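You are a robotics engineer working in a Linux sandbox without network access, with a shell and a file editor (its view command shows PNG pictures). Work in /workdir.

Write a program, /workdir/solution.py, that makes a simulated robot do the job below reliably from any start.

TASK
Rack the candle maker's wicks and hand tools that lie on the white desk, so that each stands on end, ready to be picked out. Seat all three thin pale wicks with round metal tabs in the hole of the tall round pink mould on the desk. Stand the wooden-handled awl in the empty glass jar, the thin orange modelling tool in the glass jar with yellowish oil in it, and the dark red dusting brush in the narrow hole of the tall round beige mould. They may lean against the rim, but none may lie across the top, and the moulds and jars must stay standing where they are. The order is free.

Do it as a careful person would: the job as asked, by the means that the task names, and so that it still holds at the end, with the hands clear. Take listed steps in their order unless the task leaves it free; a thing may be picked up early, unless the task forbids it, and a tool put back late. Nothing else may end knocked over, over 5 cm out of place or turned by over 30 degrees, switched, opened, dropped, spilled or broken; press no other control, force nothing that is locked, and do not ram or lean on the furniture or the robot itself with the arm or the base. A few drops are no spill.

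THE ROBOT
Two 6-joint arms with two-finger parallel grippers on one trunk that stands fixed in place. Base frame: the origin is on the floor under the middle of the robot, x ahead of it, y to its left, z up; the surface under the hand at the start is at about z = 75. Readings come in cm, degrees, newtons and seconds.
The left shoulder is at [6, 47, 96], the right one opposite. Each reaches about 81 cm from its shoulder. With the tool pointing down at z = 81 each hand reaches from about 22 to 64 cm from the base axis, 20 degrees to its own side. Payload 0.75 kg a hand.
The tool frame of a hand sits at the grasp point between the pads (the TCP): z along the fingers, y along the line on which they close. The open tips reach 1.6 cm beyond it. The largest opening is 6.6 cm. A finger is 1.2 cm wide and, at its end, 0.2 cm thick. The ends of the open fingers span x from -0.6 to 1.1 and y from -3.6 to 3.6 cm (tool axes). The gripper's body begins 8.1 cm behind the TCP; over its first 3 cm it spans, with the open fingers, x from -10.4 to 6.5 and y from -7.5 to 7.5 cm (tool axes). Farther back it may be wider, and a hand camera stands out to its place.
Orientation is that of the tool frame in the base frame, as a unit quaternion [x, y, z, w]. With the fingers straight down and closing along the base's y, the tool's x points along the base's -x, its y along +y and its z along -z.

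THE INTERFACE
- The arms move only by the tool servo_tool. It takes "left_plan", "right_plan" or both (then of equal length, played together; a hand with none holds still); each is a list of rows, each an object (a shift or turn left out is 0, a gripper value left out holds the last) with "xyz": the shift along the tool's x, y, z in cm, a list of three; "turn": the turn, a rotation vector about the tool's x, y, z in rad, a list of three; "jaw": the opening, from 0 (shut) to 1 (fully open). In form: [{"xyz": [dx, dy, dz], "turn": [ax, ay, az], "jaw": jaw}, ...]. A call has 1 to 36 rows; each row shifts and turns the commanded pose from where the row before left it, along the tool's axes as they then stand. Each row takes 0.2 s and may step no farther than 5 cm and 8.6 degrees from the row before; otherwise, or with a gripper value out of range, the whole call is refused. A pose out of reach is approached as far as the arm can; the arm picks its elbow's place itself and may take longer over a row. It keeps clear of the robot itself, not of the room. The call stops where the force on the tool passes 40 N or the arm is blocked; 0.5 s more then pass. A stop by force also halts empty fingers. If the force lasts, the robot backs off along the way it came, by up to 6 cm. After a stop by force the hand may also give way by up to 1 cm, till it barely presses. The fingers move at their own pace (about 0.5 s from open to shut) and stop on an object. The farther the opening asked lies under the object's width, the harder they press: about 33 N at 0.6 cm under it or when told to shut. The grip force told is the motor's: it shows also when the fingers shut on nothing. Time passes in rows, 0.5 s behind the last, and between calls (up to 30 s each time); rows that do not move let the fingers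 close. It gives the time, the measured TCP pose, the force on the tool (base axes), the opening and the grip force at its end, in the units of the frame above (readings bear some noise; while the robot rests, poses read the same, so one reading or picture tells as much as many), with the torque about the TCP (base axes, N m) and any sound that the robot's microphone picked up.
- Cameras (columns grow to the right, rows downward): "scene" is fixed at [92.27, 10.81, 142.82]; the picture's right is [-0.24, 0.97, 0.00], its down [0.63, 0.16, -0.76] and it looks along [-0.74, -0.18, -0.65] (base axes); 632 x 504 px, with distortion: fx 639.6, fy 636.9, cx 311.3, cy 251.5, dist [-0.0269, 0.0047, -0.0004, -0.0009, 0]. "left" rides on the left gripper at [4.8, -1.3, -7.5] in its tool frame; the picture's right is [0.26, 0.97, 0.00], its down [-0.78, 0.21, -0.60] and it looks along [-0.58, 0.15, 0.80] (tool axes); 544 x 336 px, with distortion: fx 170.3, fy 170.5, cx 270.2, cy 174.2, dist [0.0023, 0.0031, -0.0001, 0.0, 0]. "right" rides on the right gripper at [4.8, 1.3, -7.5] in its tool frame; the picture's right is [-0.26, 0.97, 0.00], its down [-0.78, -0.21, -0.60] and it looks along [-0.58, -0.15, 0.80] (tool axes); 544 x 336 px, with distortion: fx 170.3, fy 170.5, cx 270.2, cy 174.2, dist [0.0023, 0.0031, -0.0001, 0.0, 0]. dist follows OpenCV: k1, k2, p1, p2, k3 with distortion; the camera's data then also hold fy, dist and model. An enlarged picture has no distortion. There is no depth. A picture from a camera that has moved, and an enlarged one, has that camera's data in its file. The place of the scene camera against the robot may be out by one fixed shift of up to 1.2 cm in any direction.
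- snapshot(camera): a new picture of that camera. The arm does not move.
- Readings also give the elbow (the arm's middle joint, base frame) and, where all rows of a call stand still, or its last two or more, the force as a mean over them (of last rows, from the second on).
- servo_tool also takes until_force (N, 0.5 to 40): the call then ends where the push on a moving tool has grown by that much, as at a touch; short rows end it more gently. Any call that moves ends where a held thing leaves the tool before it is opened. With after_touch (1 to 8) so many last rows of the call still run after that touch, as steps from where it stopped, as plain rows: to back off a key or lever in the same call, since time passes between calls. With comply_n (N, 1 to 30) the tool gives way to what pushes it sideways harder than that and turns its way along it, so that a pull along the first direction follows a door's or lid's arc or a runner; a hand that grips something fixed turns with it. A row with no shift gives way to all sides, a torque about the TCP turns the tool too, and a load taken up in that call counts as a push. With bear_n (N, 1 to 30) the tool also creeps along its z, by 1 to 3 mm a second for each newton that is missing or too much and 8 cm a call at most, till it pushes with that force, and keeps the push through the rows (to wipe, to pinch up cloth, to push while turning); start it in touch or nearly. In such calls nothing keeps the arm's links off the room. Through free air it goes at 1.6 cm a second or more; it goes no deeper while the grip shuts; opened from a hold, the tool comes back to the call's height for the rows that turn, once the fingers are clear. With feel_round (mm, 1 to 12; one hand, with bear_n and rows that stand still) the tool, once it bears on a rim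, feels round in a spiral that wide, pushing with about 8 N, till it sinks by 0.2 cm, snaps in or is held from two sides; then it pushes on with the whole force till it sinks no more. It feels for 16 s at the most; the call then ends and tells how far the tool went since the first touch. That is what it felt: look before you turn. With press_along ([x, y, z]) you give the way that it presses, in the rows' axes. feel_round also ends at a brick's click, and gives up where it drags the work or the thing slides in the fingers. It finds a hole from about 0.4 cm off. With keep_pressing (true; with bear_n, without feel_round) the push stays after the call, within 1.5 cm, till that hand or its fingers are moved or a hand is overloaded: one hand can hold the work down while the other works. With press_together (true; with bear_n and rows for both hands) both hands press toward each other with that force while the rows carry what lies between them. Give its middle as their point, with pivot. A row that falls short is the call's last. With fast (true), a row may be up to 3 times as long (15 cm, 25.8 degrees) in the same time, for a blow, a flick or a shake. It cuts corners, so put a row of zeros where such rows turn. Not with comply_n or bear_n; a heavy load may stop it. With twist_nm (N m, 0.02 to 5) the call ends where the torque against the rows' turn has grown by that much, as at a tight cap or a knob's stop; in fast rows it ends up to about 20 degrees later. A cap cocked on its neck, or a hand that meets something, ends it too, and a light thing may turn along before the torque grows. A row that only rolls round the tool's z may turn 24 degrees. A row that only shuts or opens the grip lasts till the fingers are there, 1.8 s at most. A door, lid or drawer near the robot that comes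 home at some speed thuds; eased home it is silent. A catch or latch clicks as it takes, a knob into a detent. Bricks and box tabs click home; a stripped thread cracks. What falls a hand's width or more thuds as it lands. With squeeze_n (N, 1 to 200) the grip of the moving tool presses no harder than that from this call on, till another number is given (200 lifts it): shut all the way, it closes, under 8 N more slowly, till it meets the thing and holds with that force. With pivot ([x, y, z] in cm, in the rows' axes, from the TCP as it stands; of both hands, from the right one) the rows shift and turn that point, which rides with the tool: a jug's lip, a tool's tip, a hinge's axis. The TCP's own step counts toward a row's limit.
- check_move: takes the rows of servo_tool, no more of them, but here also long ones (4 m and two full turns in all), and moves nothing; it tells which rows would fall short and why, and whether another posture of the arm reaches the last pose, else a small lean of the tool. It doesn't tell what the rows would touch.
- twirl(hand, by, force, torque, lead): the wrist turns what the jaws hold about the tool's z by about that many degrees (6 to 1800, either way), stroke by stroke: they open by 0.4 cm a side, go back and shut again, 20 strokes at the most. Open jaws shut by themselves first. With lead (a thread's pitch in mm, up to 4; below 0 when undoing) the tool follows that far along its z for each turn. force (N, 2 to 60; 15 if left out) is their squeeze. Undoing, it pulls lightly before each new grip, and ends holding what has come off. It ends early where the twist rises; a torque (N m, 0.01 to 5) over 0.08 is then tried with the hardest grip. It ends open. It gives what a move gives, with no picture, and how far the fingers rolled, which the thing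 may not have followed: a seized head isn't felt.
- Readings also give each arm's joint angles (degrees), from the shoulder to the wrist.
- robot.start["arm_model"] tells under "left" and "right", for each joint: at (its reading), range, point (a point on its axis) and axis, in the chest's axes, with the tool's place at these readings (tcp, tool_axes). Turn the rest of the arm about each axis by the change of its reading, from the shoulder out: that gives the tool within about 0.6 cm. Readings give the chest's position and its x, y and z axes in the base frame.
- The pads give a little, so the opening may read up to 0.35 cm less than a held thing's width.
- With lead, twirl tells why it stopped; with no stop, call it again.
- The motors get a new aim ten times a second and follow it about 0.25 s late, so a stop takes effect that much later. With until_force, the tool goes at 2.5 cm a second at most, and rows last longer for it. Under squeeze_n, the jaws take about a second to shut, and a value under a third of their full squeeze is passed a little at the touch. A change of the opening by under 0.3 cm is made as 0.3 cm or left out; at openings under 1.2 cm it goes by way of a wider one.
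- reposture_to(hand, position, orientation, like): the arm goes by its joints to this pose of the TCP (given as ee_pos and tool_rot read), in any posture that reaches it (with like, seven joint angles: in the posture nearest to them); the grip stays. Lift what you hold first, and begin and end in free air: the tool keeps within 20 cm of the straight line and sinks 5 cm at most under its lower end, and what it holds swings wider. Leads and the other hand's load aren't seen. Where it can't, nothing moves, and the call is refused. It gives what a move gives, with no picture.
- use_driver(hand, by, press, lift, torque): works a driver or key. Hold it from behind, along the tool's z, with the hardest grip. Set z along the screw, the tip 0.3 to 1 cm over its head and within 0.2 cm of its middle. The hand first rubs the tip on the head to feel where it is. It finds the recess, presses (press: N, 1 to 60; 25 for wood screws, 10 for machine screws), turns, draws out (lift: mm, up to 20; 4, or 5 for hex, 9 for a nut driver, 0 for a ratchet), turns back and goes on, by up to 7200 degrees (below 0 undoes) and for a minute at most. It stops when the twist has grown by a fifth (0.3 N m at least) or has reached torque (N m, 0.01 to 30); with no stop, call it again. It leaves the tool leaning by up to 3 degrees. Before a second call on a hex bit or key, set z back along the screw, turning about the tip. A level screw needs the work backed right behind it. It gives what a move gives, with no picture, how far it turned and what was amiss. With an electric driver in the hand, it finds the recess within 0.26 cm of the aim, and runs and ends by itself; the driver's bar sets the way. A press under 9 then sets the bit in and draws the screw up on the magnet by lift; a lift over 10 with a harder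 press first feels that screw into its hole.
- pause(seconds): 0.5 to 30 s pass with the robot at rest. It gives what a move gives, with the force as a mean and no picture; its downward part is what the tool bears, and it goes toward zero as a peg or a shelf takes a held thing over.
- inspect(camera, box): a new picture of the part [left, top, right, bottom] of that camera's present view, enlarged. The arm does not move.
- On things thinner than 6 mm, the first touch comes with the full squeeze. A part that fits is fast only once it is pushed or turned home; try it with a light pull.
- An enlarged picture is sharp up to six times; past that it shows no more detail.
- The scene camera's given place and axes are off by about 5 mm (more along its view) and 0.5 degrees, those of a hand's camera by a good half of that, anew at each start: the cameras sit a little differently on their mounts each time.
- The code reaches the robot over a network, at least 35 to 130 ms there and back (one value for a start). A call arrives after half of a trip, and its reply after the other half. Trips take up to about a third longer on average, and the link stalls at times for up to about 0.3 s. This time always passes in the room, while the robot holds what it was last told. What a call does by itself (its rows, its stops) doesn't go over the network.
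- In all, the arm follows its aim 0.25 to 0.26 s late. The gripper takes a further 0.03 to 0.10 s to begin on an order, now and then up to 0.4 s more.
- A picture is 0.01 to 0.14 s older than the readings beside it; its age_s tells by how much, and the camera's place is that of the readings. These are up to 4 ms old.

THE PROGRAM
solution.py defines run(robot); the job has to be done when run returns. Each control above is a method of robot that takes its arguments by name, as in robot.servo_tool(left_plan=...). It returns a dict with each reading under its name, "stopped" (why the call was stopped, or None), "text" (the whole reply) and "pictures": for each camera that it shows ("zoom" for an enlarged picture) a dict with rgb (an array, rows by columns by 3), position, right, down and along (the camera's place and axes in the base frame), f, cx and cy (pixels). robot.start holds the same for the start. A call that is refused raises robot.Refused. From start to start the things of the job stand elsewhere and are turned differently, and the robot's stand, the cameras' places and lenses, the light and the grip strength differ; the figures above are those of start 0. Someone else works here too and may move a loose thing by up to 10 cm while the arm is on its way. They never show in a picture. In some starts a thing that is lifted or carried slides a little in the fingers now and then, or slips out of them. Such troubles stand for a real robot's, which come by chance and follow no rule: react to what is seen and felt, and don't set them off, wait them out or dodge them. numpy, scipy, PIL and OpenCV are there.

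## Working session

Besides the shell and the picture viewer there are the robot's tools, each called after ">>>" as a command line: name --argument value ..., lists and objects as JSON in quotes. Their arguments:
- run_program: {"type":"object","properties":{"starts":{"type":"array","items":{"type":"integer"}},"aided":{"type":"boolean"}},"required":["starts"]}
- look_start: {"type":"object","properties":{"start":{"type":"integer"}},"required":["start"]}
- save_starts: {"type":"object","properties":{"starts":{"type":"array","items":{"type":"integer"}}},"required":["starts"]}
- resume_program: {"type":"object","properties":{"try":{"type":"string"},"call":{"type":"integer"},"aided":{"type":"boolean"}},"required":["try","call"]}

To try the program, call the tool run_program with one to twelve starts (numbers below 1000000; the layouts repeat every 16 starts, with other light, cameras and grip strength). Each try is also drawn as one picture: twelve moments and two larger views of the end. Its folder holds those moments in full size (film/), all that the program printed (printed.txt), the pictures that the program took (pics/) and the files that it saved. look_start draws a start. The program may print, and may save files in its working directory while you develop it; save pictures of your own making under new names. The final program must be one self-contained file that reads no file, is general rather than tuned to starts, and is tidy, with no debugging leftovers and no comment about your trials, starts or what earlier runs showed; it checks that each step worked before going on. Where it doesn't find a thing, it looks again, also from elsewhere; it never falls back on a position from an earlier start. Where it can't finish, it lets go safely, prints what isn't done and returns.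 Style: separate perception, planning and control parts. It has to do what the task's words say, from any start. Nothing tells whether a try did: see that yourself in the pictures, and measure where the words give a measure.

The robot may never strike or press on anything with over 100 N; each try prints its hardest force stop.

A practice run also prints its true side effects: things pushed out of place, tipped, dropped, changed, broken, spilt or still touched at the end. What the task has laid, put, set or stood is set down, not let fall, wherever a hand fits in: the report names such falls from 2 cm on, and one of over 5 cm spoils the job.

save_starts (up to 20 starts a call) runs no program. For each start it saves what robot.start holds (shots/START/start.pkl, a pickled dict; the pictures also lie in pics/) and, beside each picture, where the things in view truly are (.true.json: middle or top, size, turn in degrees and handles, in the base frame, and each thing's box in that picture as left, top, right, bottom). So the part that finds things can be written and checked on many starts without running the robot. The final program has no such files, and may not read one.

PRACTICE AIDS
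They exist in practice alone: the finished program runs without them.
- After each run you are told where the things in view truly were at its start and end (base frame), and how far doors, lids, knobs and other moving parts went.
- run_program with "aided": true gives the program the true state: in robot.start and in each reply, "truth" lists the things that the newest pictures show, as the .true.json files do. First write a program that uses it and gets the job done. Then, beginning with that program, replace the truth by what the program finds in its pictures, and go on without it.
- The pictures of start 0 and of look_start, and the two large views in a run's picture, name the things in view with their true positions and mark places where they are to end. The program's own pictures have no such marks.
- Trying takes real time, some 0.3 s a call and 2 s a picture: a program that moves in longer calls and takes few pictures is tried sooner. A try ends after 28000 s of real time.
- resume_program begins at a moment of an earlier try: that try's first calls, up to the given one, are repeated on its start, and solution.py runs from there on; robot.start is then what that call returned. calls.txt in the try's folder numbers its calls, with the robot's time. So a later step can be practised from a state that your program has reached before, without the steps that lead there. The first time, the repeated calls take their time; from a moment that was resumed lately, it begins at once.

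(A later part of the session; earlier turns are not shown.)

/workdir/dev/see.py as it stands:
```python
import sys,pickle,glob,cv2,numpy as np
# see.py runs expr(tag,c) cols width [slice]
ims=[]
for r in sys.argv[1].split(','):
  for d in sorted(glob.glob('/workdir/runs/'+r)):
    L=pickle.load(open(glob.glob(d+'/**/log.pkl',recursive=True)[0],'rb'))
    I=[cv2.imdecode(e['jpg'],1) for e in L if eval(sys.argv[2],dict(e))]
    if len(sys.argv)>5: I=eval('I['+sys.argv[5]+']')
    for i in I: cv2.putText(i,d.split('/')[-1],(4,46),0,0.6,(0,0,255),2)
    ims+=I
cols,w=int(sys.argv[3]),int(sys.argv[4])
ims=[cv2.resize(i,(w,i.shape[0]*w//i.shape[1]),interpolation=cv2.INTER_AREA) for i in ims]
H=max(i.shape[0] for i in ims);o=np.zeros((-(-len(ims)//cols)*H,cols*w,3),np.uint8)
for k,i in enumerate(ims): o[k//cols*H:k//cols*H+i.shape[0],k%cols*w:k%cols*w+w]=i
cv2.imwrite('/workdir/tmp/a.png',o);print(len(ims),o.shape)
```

>>> run_program --starts '[203,215,207,200,201,202]' --aided false

```text
start 203: the program ran to its end; ended at 457 s after 548 calls; force stops 0; side effects: none; picture: runs/031_start203/film.png
truly, at the start (base frame, cm): tabbed wick middle [32.0, 25.0, 75.3], turned -90.0 degrees; tall pink tulip mould middle [54.6, 25.6, 78.0], turned 164.0 degrees; tabbed wick middle [42.0, 17.0, 75.4], turned -90.0 degrees; tabbed wick middle [32.0, 33.0, 75.3], turned -90.0 degrees; wooden awl middle [30.2, -4.2, 75.7], turned -105.0 degrees; empty candle jar middle [47.3, -6.6, 78.4], turned -13.0 degrees; orange modelling tool middle [49.6, 4.0, 75.5], turned 6.0 degrees; empty candle jar middle [50.0, 13.0, 78.4], turned -90.0 degrees; dusting brush middle [39.9, -18.9, 75.6], turned 9.0 degrees; tall rosebud mould middle [55.2, -18.8,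 78.0], turned -132.0 degrees
truly, at the end (base frame, cm): tabbed wick middle [53.8, 25.1, 82.0], turned 31.0 degrees; tall pink tulip mould middle [54.6, 25.6, 78.0], turned 164.0 degrees; tabbed wick middle [53.6, 27.1, 82.0], turned -178.0 degrees; tabbed wick middle [55.2, 25.5, 82.0], turned 8.0 degrees; wooden awl middle [48.6, -5.7, 81.2], turned -132.0 degrees; empty candle jar middle [47.3, -6.6, 78.4], turned -13.0 degrees; orange modelling tool middle [52.4, 14.2, 82.4], turned -157.0 degrees; empty candle jar middle [50.0, 13.0, 78.4], turned -90.0 degrees; dusting brush middle [51.5, -19.8, 85.0], turned -170.0 degrees; tall rosebud mould middle [55.2, -18.8, 78.0], turned -132.0 degrees
truly, parts that move: fan button slides from 0 (shut) to 2 (open) mm: -0 at the start, -0 to -0 on the way, -0 at the end; fan rotor turns from 0 (shut) to 360 (open) degrees: 0 at the start, 0 to 0 on the way, 0 at the end; dial turns from 0 (shut) to 355 (open) degrees: 0 at the start, 0 to 0 on the way, 0 at the end
All wicks and tools stand in their holders.

start 215: the program ran to its end; ended at 462 s after 585 calls; force stops 1, the hardest at 40 N; side effects: none; picture: runs/031_start215/film.png
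truly, at the start (base frame, cm): tabbed wick middle [27.0, 25.0, 75.3], turned -90.0 degrees; tall pink tulip mould middle [42.8, 28.1, 78.0], turned -115.0 degrees; tabbed wick middle [37.0, 17.0, 75.4], turned -90.0 degrees; tabbed wick middle [27.0, 33.0, 75.3], turned -90.0 degrees; wooden awl middle [24.6, -6.9, 75.7], turned -93.0 degrees; empty candle jar middle [44.0, 4.0, 78.4], turned -90.0 degrees; orange modelling tool middle [36.3, -10.9, 75.5], turned -85.0 degrees; empty candle jar middle [51.2, 13.6, 78.4], turned -160.0 degrees; dusting brush middle [41.4, -32.5, 75.6], turned -86.0 degrees; tall rosebud mould middle [47.6, -9.2, 78.0], turned -177.0 degrees
truly, at the end (base frame, cm): tabbed wick middle [43.4, 27.6, 82.0], turned -83.0 degrees; tall pink tulip mould middle [42.8, 28.1, 78.0], turned -115.0 degrees; tabbed wick middle [42.1, 28.1, 82.0], turned 91.0 degrees; tabbed wick middle [43.5, 29.8, 82.0], turned 52.0 degrees; wooden awl middle [45.5, 4.3, 81.2], turned -171.0 degrees; empty candle jar middle [44.0, 4.0, 78.4], turned -90.0 degrees; orange modelling tool middle [53.9, 13.8, 82.4], turned -177.0 degrees; empty candle jar middle [51.2, 13.6, 78.4], turned -160.0 degrees; dusting brush middle [51.2, -7.7, 84.8], turned 24.0 degrees; tall rosebud mould middle [47.6, -9.2, 78.0], turned -177.0 degrees
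truly, parts that move: fan button slides from 0 (shut) to 2 (open) mm: -0 at the start, -0 to -0 on the way, -0 at the end; fan rotor turns from 0 (shut) to 360 (open) degrees: 0 at the start, 0 to 0 on the way, 0 at the end; dial turns from 0 (shut) to 355 (open) degrees: 0 at the start, 0 to 0 on the way, 0 at the end; wick case lid turns from 0 (shut) to 125 (open) degrees: -0 at the start, -0 to -0 on the way, -0 at the end
Trying again: stopped in row 1 (left hand): the force on the tool passed its limit at 40 N (the readings are fAll wicks and tools stand in their holders.

start 207: the program ran to its end; ended at 417 s after 560 calls; force stops 0; side effects: none; picture: runs/031_start207/film.png
truly, at the start (base frame, cm): tabbed wick middle [27.0, 20.0, 75.3], turned -90.0 degrees; tall pink tulip mould middle [49.0, 23.5, 78.0], turned 70.0 degrees; tabbed wick middle [37.0, 12.0, 75.4], turned -90.0 degrees; tabbed wick middle [27.0, 28.0, 75.3], turned -90.0 degrees; wooden awl middle [26.5, 2.6, 75.7], turned -98.0 degrees; empty candle jar middle [54.2, 1.9, 78.4], turned -90.0 degrees; orange modelling tool middle [44.8, -7.7, 75.5], turned -7.0 degrees; empty candle jar middle [54.3, 11.8, 78.4], turned -82.0 degrees; dusting brush middle [37.1, -35.9, 75.6], turned -70.0 degrees; tall rosebud mould middle [50.1, -15.1, 78.0], turned 106.0 degrees
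truly, at the end (base frame, cm): tabbed wick middle [49.3, 21.6, 81.7], turned 70.0 degrees; tall pink tulip mould middle [49.0, 23.5, 78.0], turned 71.0 degrees; tabbed wick middle [50.0, 25.0, 81.4], turned -153.0 degrees; tabbed wick middle [49.5, 23.3, 82.0], turned 121.0 degrees; wooden awl middle [53.3, 3.1, 81.2], turned -60.0 degrees; empty candle jar middle [54.2, 1.9, 78.4], turned -90.0 degrees; orange modelling tool middle [51.6, 11.6, 82.5], turned 5.0 degrees; empty candle jar middle [54.3, 11.8, 78.4], turned -82.0 degrees; dusting brush middle [52.9, -12.3, 84.8], turned 45.0 degrees; tall rosebud mould middle [50.1, -15.1, 78.0], turned 106.0 degrees; small weighing cup middle [16.5, 67.5, 77.3], turned -90.0 degrees
truly, parts that move: fan button slides from 0 (shut) to 2 (open) mm: -0 at the start, -0 to -0 on the way, -0 at the end; fan rotor turns from 0 (shut) to 360 (open) degrees: 0 at the start, 0 to 0 on the way, 0 at the end; wick case lid turns from 0 (shut) to 125 (open) degrees: -0 at the start, -0 to -0 on the way, -0 at the end; dial turns from 0 (shut) to 355 (open) degrees: 0 at the start, 0 to 0 on the way, 0 at the end
Trying again: the left arm fell short of its aim
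All wicks and tools stand in their holders.

start 200: the program ran to its end; ended at 646 s after 896 calls; force stops 0; side effects: none; picture: runs/031_start200/film.png
truly, at the start (base frame, cm): tabbed wick middle [27.0, 25.0, 75.3], turned -90.0 degrees; tall pink tulip mould middle [47.5, 27.8, 78.0], turned -65.0 degrees; tabbed wick middle [37.0, 17.0, 75.4], turned -90.0 degrees; tabbed wick middle [27.0, 33.0, 75.3], turned -90.0 degrees; wooden awl middle [29.5, 6.6, 75.7], turned 162.0 degrees; empty candle jar middle [44.0, 4.0, 78.4], turned -90.0 degrees; orange modelling tool middle [32.1, -8.1, 75.5], turned -104.0 degrees; empty candle jar middle [52.3, 17.2, 78.4], turned 82.0 degrees; dusting brush middle [26.4, -9.3, 75.6], turned 98.0 degrees; tall rosebud mould middle [48.2, -12.0, 78.0], turned -117.0 degrees
truly, at the end (base frame, cm): tabbed wick middle [46.9, 27.9, 82.0], turned -36.0 degrees; tall pink tulip mould middle [47.5, 27.8, 78.0], turned -65.0 degrees; tabbed wick middle [48.2, 27.2, 82.0], turned 106.0 degrees; tabbed wick middle [48.2, 28.7, 82.0], turned -35.0 degrees; wooden awl middle [45.4, 4.6, 81.2], turned -156.0 degrees; empty candle jar middle [44.0, 4.0, 78.4], turned -90.0 degrees; orange modelling tool middle [55.0, 17.4, 82.4], turned -176.0 degrees; empty candle jar middle [52.3, 17.2, 78.4], turned 82.0 degrees; dusting brush middle [51.7, -9.8, 84.8], turned 31.0 degrees; tall rosebud mould middle [48.2, -12.0, 78.0], turned -117.0 degrees
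truly, parts that move: fan button slides from 0 (shut) to 2 (open) mm: -0 at the start, -0 to -0 on the way, -0 at the end; red warming plate switch turns from -10 (shut) to 10 (open) degrees: -10 at the start, -10 to -10 on the way, -10 at the end; fan rotor turns from 0 (shut) to 360 (open) degrees: 0 at the start, 0 to 0 on the way, 0 at the end; dial turns from 0 (shut) to 355 (open) degrees: 0 at the start, 0 to 0 on the way, 0 at the end; wick case lid turns from 0 (shut) to 125 (open) degrees: -0 at the start, -0 to -0 on the way, -0 at the end
Trying again: the wick is not where it was seen
Trying again: the wick is not where it was seen
Trying again: the wick is not where it was seen
Trying again: the wick can't be made out over the pink mould
Trying again: the wick can't be made out over the pink mould
Trying again: the left arm fell short of its aim
Trying again: the wick is not where it was seen
Trying again: the wick is not where it was seen
All wicks and tools stand in their holders.

start 201: the program ran to its end; ended at 456 s after 548 calls; force stops 0; side effects: none; picture: runs/031_start201/film.png
truly, at the start (base frame, cm): tabbed wick middle [27.0, 20.0, 75.3], turned -90.0 degrees; tall pink tulip mould middle [40.6, 23.8, 78.0], turned -111.0 degrees; tabbed wick middle [37.0, 12.0, 75.4], turned -90.0 degrees; tabbed wick middle [27.0, 28.0, 75.3], turned -90.0 degrees; wooden awl middle [28.8, 5.8, 75.7], turned -171.0 degrees; empty candle jar middle [44.0, -1.0, 78.4], turned -90.0 degrees; orange modelling tool middle [30.5, -8.0, 75.5], turned -173.0 degrees; empty candle jar middle [51.5, 12.1, 78.4], turned 102.0 degrees; dusting brush middle [35.3, -36.3, 75.6], turned -32.0 degrees; tall rosebud mould middle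 [50.1, -19.4, 78.0], turned 167.0 degrees; warming plate cord middle [59.9, -24.0, 75.7]
truly, at the end (base frame, cm): tabbed wick middle [40.5, 22.0, 81.9], turned 5.0 degrees; tall pink tulip mould middle [40.6, 23.8, 78.0], turned -111.0 degrees; tabbed wick middle [40.2, 24.2, 82.0], turned 117.0 degrees; tabbed wick middle [41.2, 23.3, 82.0], turned -35.0 degrees; wooden awl middle [45.2, -0.1, 81.2], turned -142.0 degrees; empty candle jar middle [44.0, -1.0, 78.4], turned -90.0 degrees; orange modelling tool middle [53.9, 13.3, 82.4], turned 28.0 degrees; empty candle jar middle [51.5, 12.1, 78.4], turned 102.0 degrees; dusting brush middle [46.2, -19.1, 84.8], turned 174.0 degrees; tall rosebud mould middle [50.1, -19.4, 78.0], turned 167.0 degrees; small weighing cup middle [16.5, 67.5, 77.3], turned -90.0 degrees
truly, parts that move: fan button slides from 0 (shut) to 2 (open) mm: -0 at the start, -0 to -0 on the way, -0 at the end; fan rotor turns from 0 (shut) to 360 (open) degrees: 0 at the start, 0 to 0 on the way, 0 at the end; dial turns from 0 (shut) to 355 (open) degrees: 0 at the start, 0 to 0 on the way, 0 at the end
All wicks and tools stand in their holders.

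start 202: the program ran to its end; ended at 458 s after 531 calls; force stops 0; side effects: none; picture: runs/031_start202/film.png
truly, at the start (base frame, cm): tabbed wick middle [27.0, 20.0, 75.3], turned -90.0 degrees; tall pink tulip mould middle [54.2, 23.5, 78.0], turned 104.0 degrees; tabbed wick middle [37.0, 12.0, 75.4], turned -90.0 degrees; tabbed wick middle [27.0, 28.0, 75.3], turned -90.0 degrees; wooden awl middle [26.1, -8.1, 75.7], turned -96.0 degrees; empty candle jar middle [44.0, -1.0, 78.4], turned -90.0 degrees; orange modelling tool middle [35.0, -0.3, 75.5], turned 77.0 degrees; empty candle jar middle [51.5, 13.7, 78.4], turned -111.0 degrees; dusting brush middle [40.3, -37.2, 75.6], turned -8.0 degrees; tall rosebud mould middle [52.1, -11.3, 78.0], turned -21.0 degrees; warming plate cord middle [59.9, -24.0, 75.7]
truly, at the end (base frame, cm): tabbed wick middle [54.8, 22.7, 82.0], turned 110.0 degrees; tall pink tulip mould middle [54.2, 23.5, 78.0], turned 104.0 degrees; tabbed wick middle [53.5, 23.3, 82.0], turned -123.0 degrees; tabbed wick middle [54.5, 24.2, 82.0], turned 159.0 degrees; wooden awl middle [44.9, -2.3, 81.2], turned 105.0 degrees; empty candle jar middle [44.0, -1.0, 78.4], turned -90.0 degrees; orange modelling tool middle [51.3, 16.4, 82.4], turned 92.0 degrees; empty candle jar middle [51.5, 13.7, 78.4], turned -111.0 degrees; dusting brush middle [50.3, -14.8, 84.8], turned -117.0 degrees; tall rosebud mould middle [52.1, -11.3, 78.0], turned -21.0 degrees; warming plate cord middle [59.9, -24.0, 75.7]
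truly, parts that move: fan rotor turns from 0 (shut) to 360 (open) degrees: 0 at the start, 0 to 0 on the way, 0 at the end; fan button slides from 0 (shut) to 2 (open) mm: -0 at the start, -0 to -0 on the way, -0 at the end; dial turns from 0 (shut) to 355 (open) degrees: 0 at the start, 0 to 0 on the way, 0 at the end; wick case lid turns from 0 (shut) to 125 (open) degrees: -0 at the start, -0 to -0 on the way, -0 at the end
All wicks and tools stand in their holders.
```

```bash
cd /workdir && cut -c1-190 runs/031_start200/out.txt | grep -E "RACK|survey|Trying|standing|close|seating|NOPIN|held|tab|TIGHT|CHECK|REPOS" | sed 's/survey \([a-z]*\) p \([0-9.]*\) \(\[[^]]*\]\).*|/survey \1 \3 |/' | head -135
```

```text
   4 c15 survey scene [48.5 28.3] | b 1.07 [ 27. -11.] a 1.07 [33.  6.] m 1.04 [33. -8.] w 0.84 [28. 34.] w 0.84 [38. 17.] w
   4 c15 RACK wick [27.64 33.54 75.32] 1.4 left [7.8 1.  0.  0. ] [-36.  -5. 144.   0.  42. 144.]
  13 c20   close 0.60 [-0.93 -1.45] -0.5
  14 c23   close 0.54 [ 1.46 -0.16] 0.2
  15 c26   close 0.60 [-1.44  0.06] 0.0
Trying again: the wick is not where it was seen
  21 c39 survey scene [47.6 26.7] | a 1.07 [32.  5.] b 1.07 [ 26. -13.] m 1.04 [32. -9.] w 0.84 [27. 32.] w 0.84 [37. 16.] w
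  21 c39 RACK wick [26.85 31.93 75.32] 1.3 left [7.8 1.  0.  0. ] [-40.  -5. 143.   0.  42. 139.]
  30 c44   close 0.51 [1.31 0.02] -1.2
  31 c47   close 0.60 [-1.44  0.08] 0.0
  32 c50   close 0.55 [1.46 0.  ] 0.2
Trying again: the wick is not where it was seen
  39 c64 survey scene [48.9 26.8] | b 1.07 [ 28. -12.] a 1.07 [34.  5.] m 1.04 [33. -9.] w 0.83 [28. 32.] w 0.83 [38. 16.] w
  39 c64 RACK wick [28.14 32.05 75.32] 4.3 left [7.8 1.  0.  0. ] [-38.  -3. 141.   0.  42. 141.]
  48 c69   close 0.62 [-1.39 -0.06] -0.7
  49 c72   close 0.55 [ 1.41 -0.01] -0.0
  50 c75   close 0.49 [-1.44  0.05] -0.5
Trying again: the wick is not where it was seen
  56 c88 survey scene [47.5 26.8] | b 1.07 [ 26. -13.] a 1.07 [32.  5.] m 1.04 [32. -9.] w 0.85 [37. 16.] w 0.84 [27. 32.] w
  63 c100 survey left [47.5 26.8] | b 1.07 [ 26. -13.] a 1.07 [32.  5.] m 1.04 [32. -9.] w 0.85 [37. 16.] w 0.84 [27. 32.] w
  67 c115 survey left [47.5 26.8] | b 1.07 [ 26. -13.] a 1.07 [32.  5.] m 1.04 [32. -9.] w 0.85 [37. 16.] w 0.84 [27. 32.] w
  72 c130 survey left [47.5 26.8] | b 1.07 [ 26. -13.] a 1.07 [32.  5.] m 1.04 [32. -9.] w 0.85 [37. 16.] w 0.84 [27. 32.] w
  76 c144 survey left [47.5 26.8] | b 1.07 [ 26. -13.] a 1.07 [32.  5.] m 1.04 [32. -9.] w 0.85 [37. 16.] w 0.84 [27. 32.] w
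  84 c160 survey right [47.5 26.8] | b 1.07 [ 26. -13.] a 1.07 [32.  5.] m 1.04 [32. -9.] w 0.85 [37. 16.] w 0.84 [27. 32.] 
  89 c175 survey right [47.5 26.8] | b 1.07 [ 26. -13.] a 1.07 [32.  5.] m 1.04 [32. -9.] w 0.85 [37. 16.] w 0.84 [27. 32.] 
  94 c190 survey right [47.5 26.8] | b 1.07 [ 26. -13.] a 1.07 [32.  5.] m 1.04 [32. -9.] w 0.85 [37. 16.] w 0.84 [27. 32.] 
  98 c204 survey right [47.5 26.8] | b 1.07 [ 26. -13.] a 1.07 [32.  5.] m 1.04 [32. -9.] w 0.85 [37. 16.] w 0.84 [27. 32.] 
 103 c206 RACK wick [37.09 15.99 75.32] 0.7 left [7.8 1.  5.  0. ] [-41.  32.  86.  -4.  66. -38.]
 106 c211   close 0.62 [0.66 0.72] 1.3
 110 c217   close 0.55 [-0.81  0.12] -0.2
 119 c226   seating 0.1 [  2.  39. 101. -87.  90. 140.] [ 0.56 -0.33 -3.9 ] away [0.   0.94 0.33]
 124 c231     held 1.04 [ 0.63 -0.15 -0.37] pin s 0.88 0.0 r-0
 133 c238     held 0.51 [ 0.31 -0.17 -0.25] pin r 0.96 1.7 r2
 140 c245     tab 0.96 [0.03 0.11 0.16] pin s 0.91 0.0 r-0
 140 c249     tab 0.96 [ 0.12 -0.2  -0.  ] pin r 0.92 0.6 r4
 157 c268   standing 1/1 views 2 0.91 [ 0.8 -0.6  1.1] t4
 165 c280 survey scene [47.2 27.9] | a 1.07 [32.  6.] b 1.05 [ 26. -11.] m 1.04 [31. -8.] w 0.85 [26. 25.] w 0.84 [26. 33.]
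 165 c280 RACK wick [26.2  25.06 75.32] 6.6 left [7.8 1.  5.  0. ] [-55.   1. 136.   6.  40. 120.]
 175 c285   close 0.72 [ 0.42 -1.25] -0.7
 176 c288   close 0.63 [-0.29 -0.07] 0.2
 180 c294   close 0.58 [0.36 0.14] 0.5
 188 c302   seating 1.0 [ -55.   37.  104.   81.   94. -142.] [-0.32  0.56 -3.9 ] away [-0.67 -0.67  0.33]
 196 c307     held 1.07 [-0.05 -0.04 -0.03] pin s 0.92 0.0 r0
 202 c314     held 1.13 [ 0.19  0.12 -0.03] pin r 0.86 0.7 r3
 207 c319     tab 0.78 [-0.03  0.01  0.03] pin s 0.95 0.0 r-0
 207 c323     tab 0.95 [ 0.03 -0.   -0.  ] pin r 0.91 0.8 r3
 213 c330   NOPIN r 0.23 0.4 r4
 215 c335   NOPIN r 0.24 0.5 r4
Trying again: the wick can't be made out over the pink mould
 223 c350 survey scene [47.2 27. ] | a 1.07 [32.  5.] b 1.06 [ 26. -12.] m 1.04 [31. -9.] w 0.84 [27. 32.]
 223 c350   seating 1.0 [-52.  31. 119. -85. -83.  31.] [ 0.    0.65 -3.9 ] away [-0.82 -0.47  0.33]
 230 c353     held 1.02 [-0.15 -0.73 -1.4 ] pin s 0.92 0.0 r0
 236 c360     held 1.02 [-0.08  0.   -0.15] pin r 0.92 0.9 r-2
 244 c369     tab 0.77 [-0.01  0.02  0.03] pin s 0.96 0.0 r0
 244 c373     tab 0.79 [-0.23  0.05 -0.02] pin r 0.95 1.6 r-1
 251 c380     tab 0.96 [-0.02  0.1   0.12] pin r 0.97 1.7 r-1
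 255 c385     tab 0.84 [ 0.1   0.01 -0.05] pin s 0.95 0.0 r0
 255 c389     tab 0.87 [-0.08  0.04  0.04] pin r 0.95 1.4 r-2
 258 c396     tab 0.67 [ 0.11 -0.02 -0.07] pin r 0.88 1.6 r-2
 265 c403   NOPIN r 0.24 2.5 r4
Trying again: the wick can't be made out over the pink mould
 274 c418 survey scene [46.6 28.4] | b 1.07 [ 25. -11.] a 1.07 [31.  6.] m 1.04 [31. -8.] w 0.84 [26. 34.]
 274 c418   seating 1.2 [  4.  40.  99. -76. 102. 139.] [-0.65  0.   -3.9 ] away [0.22 0.92 0.33]
 282 c421     held 0.94 [-1.    0.5   1.22] pin s 0.89 0.0 r-0
 290 c428     held 0.54 [ 1.24 -1.22  0.88] pin r 0.76 0.3 r-2
 297 c435     tab 0.86 [ 0.06 -0.01 -0.06] pin s 0.91 0.0 r-0
 297 c439     tab 0.95 [-0.27  0.3  -0.08] pin r 0.91 0.5 r-1
 318 c463   standing 2/2 views 2 0.97 [-0.5  0.   1.1] t4 0.91 [ 0.7 -0.6  1.1] t5
 327 c475 survey scene [47.  28.2] | b 1.08 [ 26. -11.] a 1.07 [32.  6.] m 1.04 [31. -8.] w 0.85 [26. 33.]
 327 c475 RACK modelling tool [31.18 -7.8  75.45] 0.7 left [10.2  1.  32.   0. ] [ -56.   41.   76.  -34.   46. -111.]
 334 c480   close 0.91 [ 0.66 -1.16] 1.7
 336 c483   close 0.91 [ 0.04 -0.06] 0.0
 340 c491   close 0.93 [-0.08  0.12] 0.0
 348 c499   seating 0.0 [-37.  32.  69.  22.  55. -46.] [-1.6 -0.  -6.1] away [-0.94  0.    0.33]
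 351 c504     held 0.91 [0.24 0.41 0.01] pin s 0.92 0.0 r0
 359 c511     held 0.59 [ 0.25 -0.18  0.47] pin r 0.89 1.6 r2
 366 c519     held 0.91 [-0.07  0.15 -0.14] pin s 0.86 0.0 r0
 366 c523     held 0.58 [-0.03  0.56  0.4 ] pin r 0.84 1.2 r3
 387 c546   TIGHT left 3.5 3.5 9.5 apart -0.3 held 9.0
 391 c553   standing 1/1 views 2 0.94 [ 2.6 -0.1  0.6] t39
 399 c565 survey scene [46.9 26.9] | b 1.07 [ 26. -12.] a 1.07 [31.  5.] w 0.85 [26. 32.]
 399 c565 RACK awl [31.47  4.87 75.76] 1.3 left [10.6  1.  10.   0. ] [-56.  42.  68.  -6.  78. -36.]
 406 c570   close 0.97 [1.17 0.21] -0.3
 407 c573   close 0.94 [-0.01  0.14] 0.3
 411 c580   close 0.85 [-0.15  0.19] 2.0
 421 c591   seating 0.1 [ -58.   37.   72. -123.  -54.   93.] [-1.6 -0.  -6.1] away [-0.94  0.    0.33]
 425 c594 REPOSTURE
Trying again: the left arm fell short of its aim
 428 c606 survey scene [48.1 27.3] | b 1.05 [ 27. -12.] w 0.84 [27. 32.]
 428 c606   seating 0.1 [-40.  25. 109.  22. -30. -43.] [-1.39 -0.8  -6.1 ] away [-0.59  0.74  0.33]
 434 c609     held 1.05 [ 1.49 -0.24 -1.05] pin s 0.84 0.2 r-0
 438 c616     held 0.88 [-0.49  0.04 -0.7 ] pin r 0.75 1.2 r-1
 445 c623     held 1.05 [-0.32 -0.19  0.22] pin s 0.85 0.0 r0
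 445 c627     held 0.87 [-0.3  -0.17 -0.29] pin r 0.76 1.2 r-1
 465 c653   standing 1/1 views 2 0.99 [ 1.4  0.5 -0.6] t36
 469 c665 survey scene [46.8 28.2] | b 1.08 [ 26. -11.] w 0.84 [26. 33.]
 469 c665 RACK brush [ 25.66 -11.17  75.53] 2.0 left [ 8.6  1.  18.  10. ] [ -66.   43.   68.  -18.   55. -156.]
 476 c670   close 0.97 [ 0.58 -1.34] 0.7
 477 c673   close 1.02 [-0.01  0.05] 0.0
 481 c680   close 0.92 [ 0.02 -0.15] 0.0
 491 c691   seating 0.3 [-60.  51.  57.  68.  24. -92.] [-0.17 -0.1  -2.6 ] away [-0.77  0.55  0.33]
 496 c695     held 0.96 [ 0.15  0.02 -0.46] pin s 0.95 0.1 r-0
 500 c702     held 0.74 [ 0.03 -0.28 -0.29] pin r 1.00 1.3 r1
 509 c711     held 0.84 [-0.02  0.57  0.14] pin s 0.92 0.0 r0
 509 c715     held 0.71 [ 0.72 -0.23  0.75] pin r 1.00 1.4 r1
 523 c732   standing 1/1 views 2 0.94 [3.2 2.  3.5] t41
 527 c744 survey scene [46.5 27.5] | w 0.85 [26. 33.]
 527 c744 RACK wick [25.64 32.63 75.32] 11.1 left [  7.8   1.  -10.    0. ] [-35.  -2. 140.  -7.  50. 150.]
 536 c749   close 0.49 [ 2.61 -0.46] 0.2
Trying again: the wick is not where it was seen
 542 c762 survey scene [49.1 27. ] | w 0.84 [28. 32.]
 542 c762 RACK wick [28.35 32.13 75.32] 11.4 left [7.8 1.  0.  0. ] [-37.  -3. 141.   0.  42. 141.]
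 550 c767   close 0.52 [-1.64 -0.11] -0.7
 551 c770   close 0.56 [1.41 0.01] -0.2
 552 c773   close 0.62 [-1.44 -0.01] 0.2
Trying again: the wick is not where it was seen
 559 c786 survey scene [47.4 26.9] | w 0.84 [27. 32.]
 559 c786 RACK wick [26.67 32.   75.32] 13.9 left [7.8 1.  5.  0. ] [-43.  -7. 146.   6.  38. 131.]
 567 c791   close 0.61 [-0.14 -0.15] -1.0
 571 c797   close 0.55 [1.21 0.13] -0.3
 579 c805   seating 3.3 [  3.  46.  86. -76. 102. 134.] [ 0.33  0.56 -3.9 ] away [0.24 0.91 0.33]
 583 c810     held 1.14 [-0.39  0.11 -0.21] pin s 0.92 0.0 r-0
 589 c817     held 0.45 [ 0.87 -0.56  0.39] pin r 0.89 1.5 r-1
 593 c821     tab 0.91 [-0.03  0.1   0.17] pin s 0.93 0.1 r-0
 593 c825     tab 0.89 [ 0.13 -0.22 -0.03] pin r 0.76 0.9 r-1
 605 c837   TIGHT left -0.2 -0.2 10.0 apart 5.3 held 9.0
 610 c844   standing 3/3 views 2 0.80 [ 0.8 -0.7  1.1] t2 0.81 [-0.6 -0.1  1.1] t3 0.63 [0.8 0.7 1.1] t5
 616 c856 survey scene [47.1 28. ] |
 622 c864   standing 3/3 views 2 0.98 [ 0.7 -0.4  1.1] t2 0.98 [-0.6  0.1  1.1] t4 0.99 [0.7 1.  1.1] t6
 630 c874   standing 1/1 views 2 1.02 [2.7 0.  0.5] t40
 636 c884   standing 1/1 views 2 1.10 [ 1.2  0.6 -0.6] t37
 643 c894   standing 1/1 views 2 1.03 [3.2 1.8 3.6] t40
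```

```bash
cd /workdir && grep -B7 -A2 "fell short" runs/031_start207/out.txt | cut -c1-170; grep -B6 -A8 "passed its" runs/031_start215/out.txt | cut -c1-170;  grep -E "RACK|seating|survey" runs/031_start203/out.txt | cut -c1-150 | head -12
```

```text
 135 c178   close 0.73 [-2.16 -0.92] 1.0
 136 c181   close 0.60 [0.69 0.25] 0.0
 140 c187   close 0.59 [0.49 0.4 ] 0.5
 145 c193   feel True [-0.05  0.05  0.03]
 146 c194   jaws 1.53 -> 0.07
 148 c195   seating 4.8 [-38.  30. 128. -24. -72.   9.] [ 0.56 -0.33 -3.9 ] away [-0.91  0.24  0.33]
 153 c198 REPOSTURE
Trying again: the left arm fell short of its aim
 157 c212 survey scene p 0.96 [49.4 23.9] b 0.91 [ 50.7 -15.5] j 0.98 [54.8 12.1] e 0.84 [54.8  1.9] | b 1.08 [ 37. -34.] a 1.05 [27.  6.] m 1.05 [45. -8.]
 157 c212   seating 6.0 [  -2.   39.  107. -106.   82.  147.] [ 0.65  0.   -3.9 ] away [-0.24  0.91  0.33]
   4 c16 survey scene p 0.97 [43.1 28.1] b 0.96 [47.7 -8.7] j 0.95 [51.4 13.8] e 0.90 [44.3  4.4] | b 1.08 [ 41. -29.] a 1.04 [25. -3.] m 1.01 [ 36. -10.] w 0.93 [27. 25.
   4 c16 RACK wick [27.08 25.05 75.32] 1.5 left [7.8 1.  0.  0. ] [-50.   3. 133.   0.  44. 128.]
  13 c21   close 0.86 [-0.04 -0.12] -3.8
  14 c23     nb pink mould s 0.94 0.0 r0
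  18 c28   close 0.62 [ 0.85 -0.13] -0.2
  23 c34   feel True [-0.09  0.12  0.06]
Trying again: stopped in row 1 (left hand): the force on the tool passed its limit at 40 N (the readings are from after the stop); the commanded pose is now the measured 
  32 c51 survey scene p 0.96 [43.1 28. ] b 0.96 [47.7 -8.8] j 0.95 [51.3 13.6] e 0.91 [44.2  4.2] | b 1.08 [ 41. -29.] a 1.04 [25. -3.] m 1.01 [ 36. -10.] w 0.91 [27. 25.
  32 c51 RACK wick [27.08 25.42 75.32] 4.5 left [7.8 1.  5.  0. ] [-53.   1. 136.   6.  40. 121.]
  41 c56   close 0.81 [-0.09  0.02] -3.5
  45 c62   close 0.69 [ 0.15 -0.07] 0.2
  50 c68   feel True [-0.09  0.16  0.07]
  52 c69   jaws 1.5 -> 0.08
  54 c70   seating 0.1 [  3.  33. 114. -86.  90. 147.] [ 0.56 -0.33 -3.9 ] away [0.   0.94 0.33]
  58 c73     nb pink mould s 0.93 0.0 r0
   4 c16 survey scene p 1.01 [55.9 25.4] b 0.92 [ 56.5 -19.5] j 0.97 [51.3 12.6] e 0.96 [48.4 -7.1] | a 1.08 [32. -2.] b 1.06 [ 39. -20.] m 1.05 [51. 
   4 c16 RACK wick [32.91 32.69 75.32] 1.2 left [7.8 1.  0.  0. ] [-31.   2. 134.   0.  44. 148.]
  28 c38   seating 0.2 [ -4.  37. 110.  59. -75. -28.] [ 0.65  0.   -3.9 ] away [-0.47  0.82  0.33]
  78 c97 survey scene p 1.01 [55.4 26.7] b 0.92 [ 56.1 -18.1] j 0.97 [50.7 13.9] e 0.96 [47.9 -5.8] | a 1.08 [32. -0.] b 1.06 [ 38. -19.] m 1.05 [50. 
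  78 c97 RACK wick [32.38 25.92 75.32] 5.0 left [7.8 1.  0.  0. ] [-42.   8. 126.   0.  46. 137.]
 103 c119   seating 3.2 [  -1.   38.  108. -105.   83.  147.] [-0.56 -0.33 -3.9 ] away [-0.24  0.91  0.33]
 144 c172 survey scene p 1.01 [55.2 26.5] b 0.92 [ 56.  -18.3] j 0.97 [50.6 13.7] e 0.96 [47.8 -6. ] | a 1.08 [31. -1.] b 1.06 [ 38. -19.] m 1.06 [50.
 144 c172 RACK wick [42.74 17.75 75.32] 7.1 left [ 7.  1.  0. -5.] [-35.  32.  86.  -5.  59. -32.]
 167 c197   seating 3.3 [ -1.  37. 115.  60. -79. -24.] [-0.32  0.56 -3.9 ] away [-0.47  0.82  0.33]
 210 c252 survey scene p 1.01 [55.5 26.4] b 0.92 [ 56.1 -18.6] j 0.97 [50.9 13.6] e 0.95 [48.  -6.1] | a 1.08 [32. -1.] b 1.06 [ 38. -19.] m 1.05 [51.
 210 c252 RACK modelling tool [50.51  4.57 75.45] 1.1 left [10.2 -1.  25.   5. ] [-51.  46.  64.  23.  55. -70.]
 234 c277   seating 0.1 [-44.  29.  79.  39.  53.  98.] [-1.39 -0.8  -6.1 ] away [-0.93 -0.13  0.33]
```

```bash
cd /workdir && python dev/see.py 031_start200 "tag=='close' and (c<52 or 740<c<800)" 4 480
```

```text
12 (879, 1920, 3)
```

View /workdir/tmp/a.png

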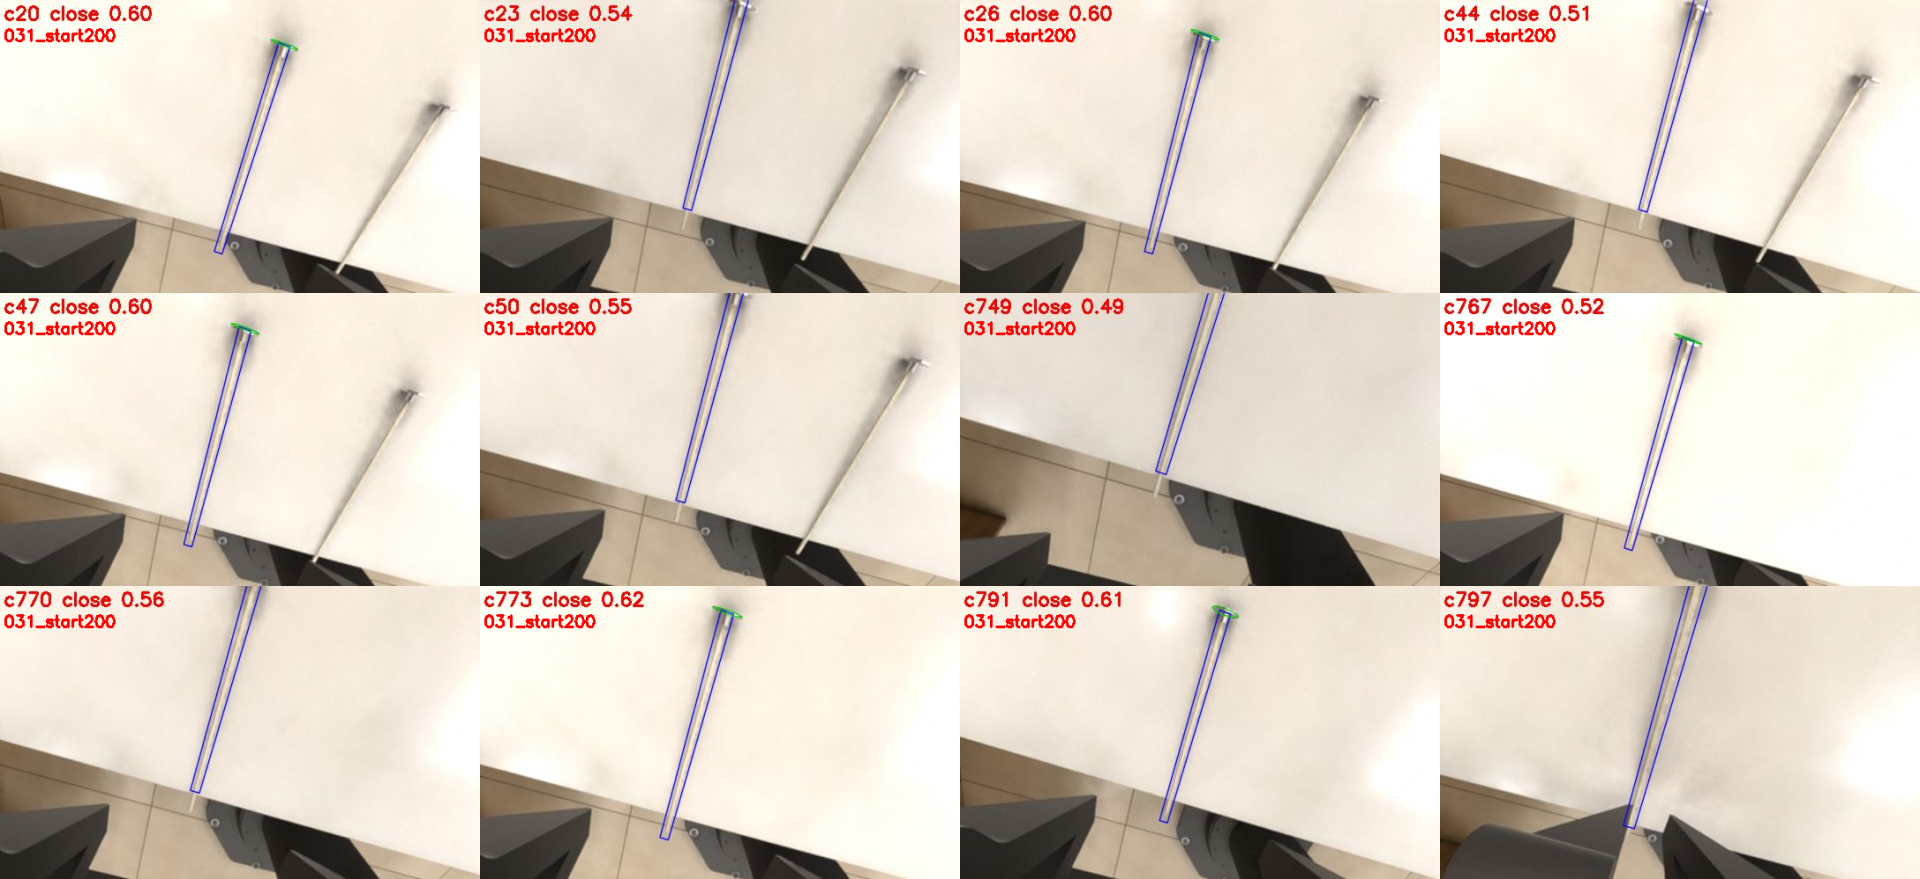

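```bash
cd /workdir && python - <<'E'
import glob,re,numpy as np,collections
rows=[]
for f in sorted(glob.glob('runs/02[4-9]_*/out.txt')+glob.glob('runs/031_*/out.txt')):
    cur=None;H={}
    for l in open(f):
        if 'survey' in l:
            H={k:np.array([float(a),float(b)]) for k,a,b in re.findall(r'([pbje]) [0-9.]+ \[ *(-?[0-9.]+) +(-?[0-9.]+) *\]',l.split('|')[0])}
        m=re.search(r'RACK (\w+).* (left|right) ',l)
        if m: kind,hand=m.groups()
        if ' seating ' in l:
            a=np.array([float(x) for x in l.split('away')[1].strip(' []\n').split()])[:2];a/=np.linalg.norm(a)
            h=H[dict(wick='p',modelling='j',awl='e',brush='b')[kind]];t=np.array([6,-47 if hand=='left' else 47])-h;t/=np.linalg.norm(t)
            cur=dict(kind=kind,d=a@t,looks=set(),fail=0,n=0);rows.append(cur)
        if cur is not None:
            if re.search(r'(pin [lr] |NOPIN [lr])',l) and not cur.get('done'): cur['looks'].add(l.split()[1])
            if 'measured' in l: cur['n']+=1
            if 'made out' in l: cur['fail']=1;cur['done']=1
            if ' feel ' in l: cur['done']=1
for k in('wick','modelling','awl','brush'):
    for lo,hi in((-1,0),(0,.4),(.4,.7),(.7,.85),(.85,1.01)):
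        R=[r for r in rows if r['kind']==k and lo<=r['d']<hi]
        if R: print(k,lo,hi,len(R),'extra %.2f'%np.mean([len(r['looks'])-r['n'] for r in R]),'fail',sum(r['fail'] for r in R))
E
grep -h -B1 -E "REPOSTURE|CHECK" runs/02[4-9]_*/out.txt runs/031_*/out.txt | cut -c1-330 | head -70
```

```text
wick -1 0 66 extra 0.17 fail 1
wick 0 0.4 2 extra 0.50 fail 0
wick 0.4 0.7 9 extra 0.11 fail 0
wick 0.7 0.85 2 extra 0.00 fail 0
wick 0.85 1.01 12 extra 1.58 fail 4
modelling -1 0 3 extra 0.00 fail 0
modelling 0 0.4 6 extra 0.00 fail 0
modelling 0.4 0.7 4 extra 0.25 fail 0
modelling 0.7 0.85 5 extra 0.40 fail 0
modelling 0.85 1.01 10 extra 0.60 fail 0
awl -1 0 3 extra 0.00 fail 0
awl 0 0.4 5 extra 0.00 fail 0
awl 0.4 0.7 20 extra 0.20 fail 0
awl 0.7 0.85 1 extra 0.00 fail 0
awl 0.85 1.01 1 extra 0.00 fail 0
brush -1 0 3 extra 0.00 fail 0
brush 0 0.4 4 extra 0.00 fail 0
brush 0.4 0.7 5 extra 0.00 fail 0
brush 0.7 0.85 7 extra 0.00 fail 0
brush 0.85 1.01 10 extra 0.00 fail 0
 296 c406   seating 1.8 [ 44.  18. 143.  32. -70. -14.] [ 0.2 -0.  -2.6] away [-0.92 -0.23  0.33]
 296 c407 CHECK right hand would fall short: row 12 (row 12: the arm can't take that pose from this posture; short by 0.7 cm and 7.0 degrees; another posture of the arm reaches the last pose)
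--
 429 c527   jaws 0.08 -> 0.78
 431 c529 CHECK left hand would fall short: row 13 (row 13: the arm can't take that pose from this posture; short by 0.7 cm and 2.0 degrees; another posture of the arm reaches the last pose)
 437 c533 REPOSTURE
 439 c535 REPOSTURE
--
 396 c446   seating 0.2 [  46.   43.   60. -133.  -37.  127.] [-0.8  -1.39 -6.1 ] away [-0.19 -0.92  0.33]
 396 c447 CHECK right hand would fall short: row 16, 17, 18, 19, 20, 21 (row 16: the arm can't take that pose from this posture; short by 0.7 cm and 3.0 degrees; another posture of the arm reaches the last pose)
--
 421 c591   seating 0.1 [ -58.   37.   72. -123.  -54.   93.] [-1.6 -0.  -6.1] away [-0.94  0.    0.33]
 425 c594 REPOSTURE
--
 148 c195   seating 4.8 [-38.  30. 128. -24. -72.   9.] [ 0.56 -0.33 -3.9 ] away [-0.91  0.24  0.33]
 153 c198 REPOSTURE
```

```bash
cd /workdir && sed -n 194,200p runs/031_start207/calls.txt; sed -n 590,596p runs/031_start200/calls.txt; grep "RACK" runs/031_start207/out.txt | sed -n 3p; cat > solution.py <<'E'
def run(robot):
    print(robot.start['text'][:1500])
E
```

```text
194 146.2 s servo_tool
195 148.2 s servo_tool
196 148.4 s check_move
197 151.8 s servo_tool
198 152.7 s reposture_to
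199 152.8 s check_move
200 157.0 s servo_tool
590 419.0 s servo_tool
591 420.8 s servo_tool
592 421.0 s check_move
593 423.9 s servo_tool
594 424.8 s reposture_to
595 424.8 s check_move
596 427.6 s servo_tool
 125 c173 RACK wick [28.53 28.93 75.32] 6.9 left [7.8 1.  0.  0. ] [-43.   1. 136.   0.  43. 135.]
```

>>> resume_program --try "031_start207" --call 197

```text
start 207: the program ran to its end; ended at 152 s after 0 calls; force stops 0; side effects: wick is still touched; picture: runs/032_start207/film.png
truly, at the start (base frame, cm): tabbed wick middle [27.0, 20.0, 75.3], turned -90.0 degrees; tall pink tulip mould middle [49.0, 23.5, 78.0], turned 70.0 degrees; tabbed wick middle [37.0, 12.0, 75.4], turned -90.0 degrees; tabbed wick middle [27.0, 28.0, 75.3], turned -90.0 degrees; wooden awl middle [26.5, 2.6, 75.7], turned -98.0 degrees; empty candle jar middle [54.2, 1.9, 78.4], turned -90.0 degrees; orange modelling tool middle [44.8, -7.7, 75.5], turned -7.0 degrees; empty candle jar middle [54.3, 11.8, 78.4], turned -82.0 degrees; dusting brush middle [37.1, -35.9, 75.6], turned -70.0 degrees; tall rosebud mould middle [50.1, -15.1, 78.0], turned 106.0 degrees
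truly, at the end (base frame, cm): tabbed wick middle [48.3, 23.4, 82.0], turned 61.0 degrees; tall pink tulip mould middle [49.0, 23.5, 78.0], turned 70.0 degrees; tabbed wick middle [49.5, 23.3, 82.0], turned -162.0 degrees; tabbed wick middle [39.6, 27.5, 107.5], turned 149.0 degrees; wooden awl middle [26.5, 2.6, 75.7], turned -98.0 degrees; empty candle jar middle [54.2, 1.9, 78.4], turned -90.0 degrees; orange modelling tool middle [44.8, -7.7, 75.5], turned -7.0 degrees; empty candle jar middle [54.3, 11.8, 78.4], turned -82.0 degrees; dusting brush middle [37.1, -35.9, 75.6], turned -70.0 degrees; tall rosebud mould middle [50.1, -15.1, 78.0], turned 106.0 degrees; warming plate middle [68.8, 26.3, 80.4], turned -88.0 degrees
truly, parts that move: fan button slides from 0 (shut) to 2 (open) mm: -0 at the start, -0 to -0 on the way, -0 at the end; fan rotor turns from 0 (shut) to 360 (open) degrees: 0 at the start, 0 to 0 on the way, 0 at the end
time_s: 151.8
left_ee_pos: [37.75, 26.38, 108.36]
left_tool_rot: [0.668, 0.477, 0.208, 0.532]
left_ft_force: [-0.8, 3.1, 6.7]
left_torque: [0.18, 0.29, -0.15]
left_finger_gap: 0.11
left_grip_force: 24.1
left_joint angles: [32.8, -28.7, 0.0, 137.9, 19.0, 1.2, -95.0]
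left_elbow: [-1.7, 52.0, 125.21]
left hand out of reach, approached as far as the arm can: row 14 (row 14: the arm can't take that pose from this posture; short by 0.4 cm and 3.0 degrees)
right_ee_pos: [23.97, -31.99, 101.93]
right_tool_rot: [0.002, 1.0, 0.004, -0.002]
right_ft_force: [3.5, 3.0, -0.5]
right_torque: [0.01, -0.11, -0.05]
right_finger_gap: 6.61
right_grip_force: 0.0
right_joint angles: [39.4, -23.2, 0.0, 121.0, 0.6, 82.2, 39.5]
right_elbow: [1.1, -51.0, 125.9]
left joints allow a turn about the tool's z of: [150.0, -360.0]
chest position: [-0.0, -0.01, 96.0]
chest axes: [[1.0, 0.0, 0.0], [0.0, 1.0, 0.0], [0.0, 0.0, 1.0]]
```

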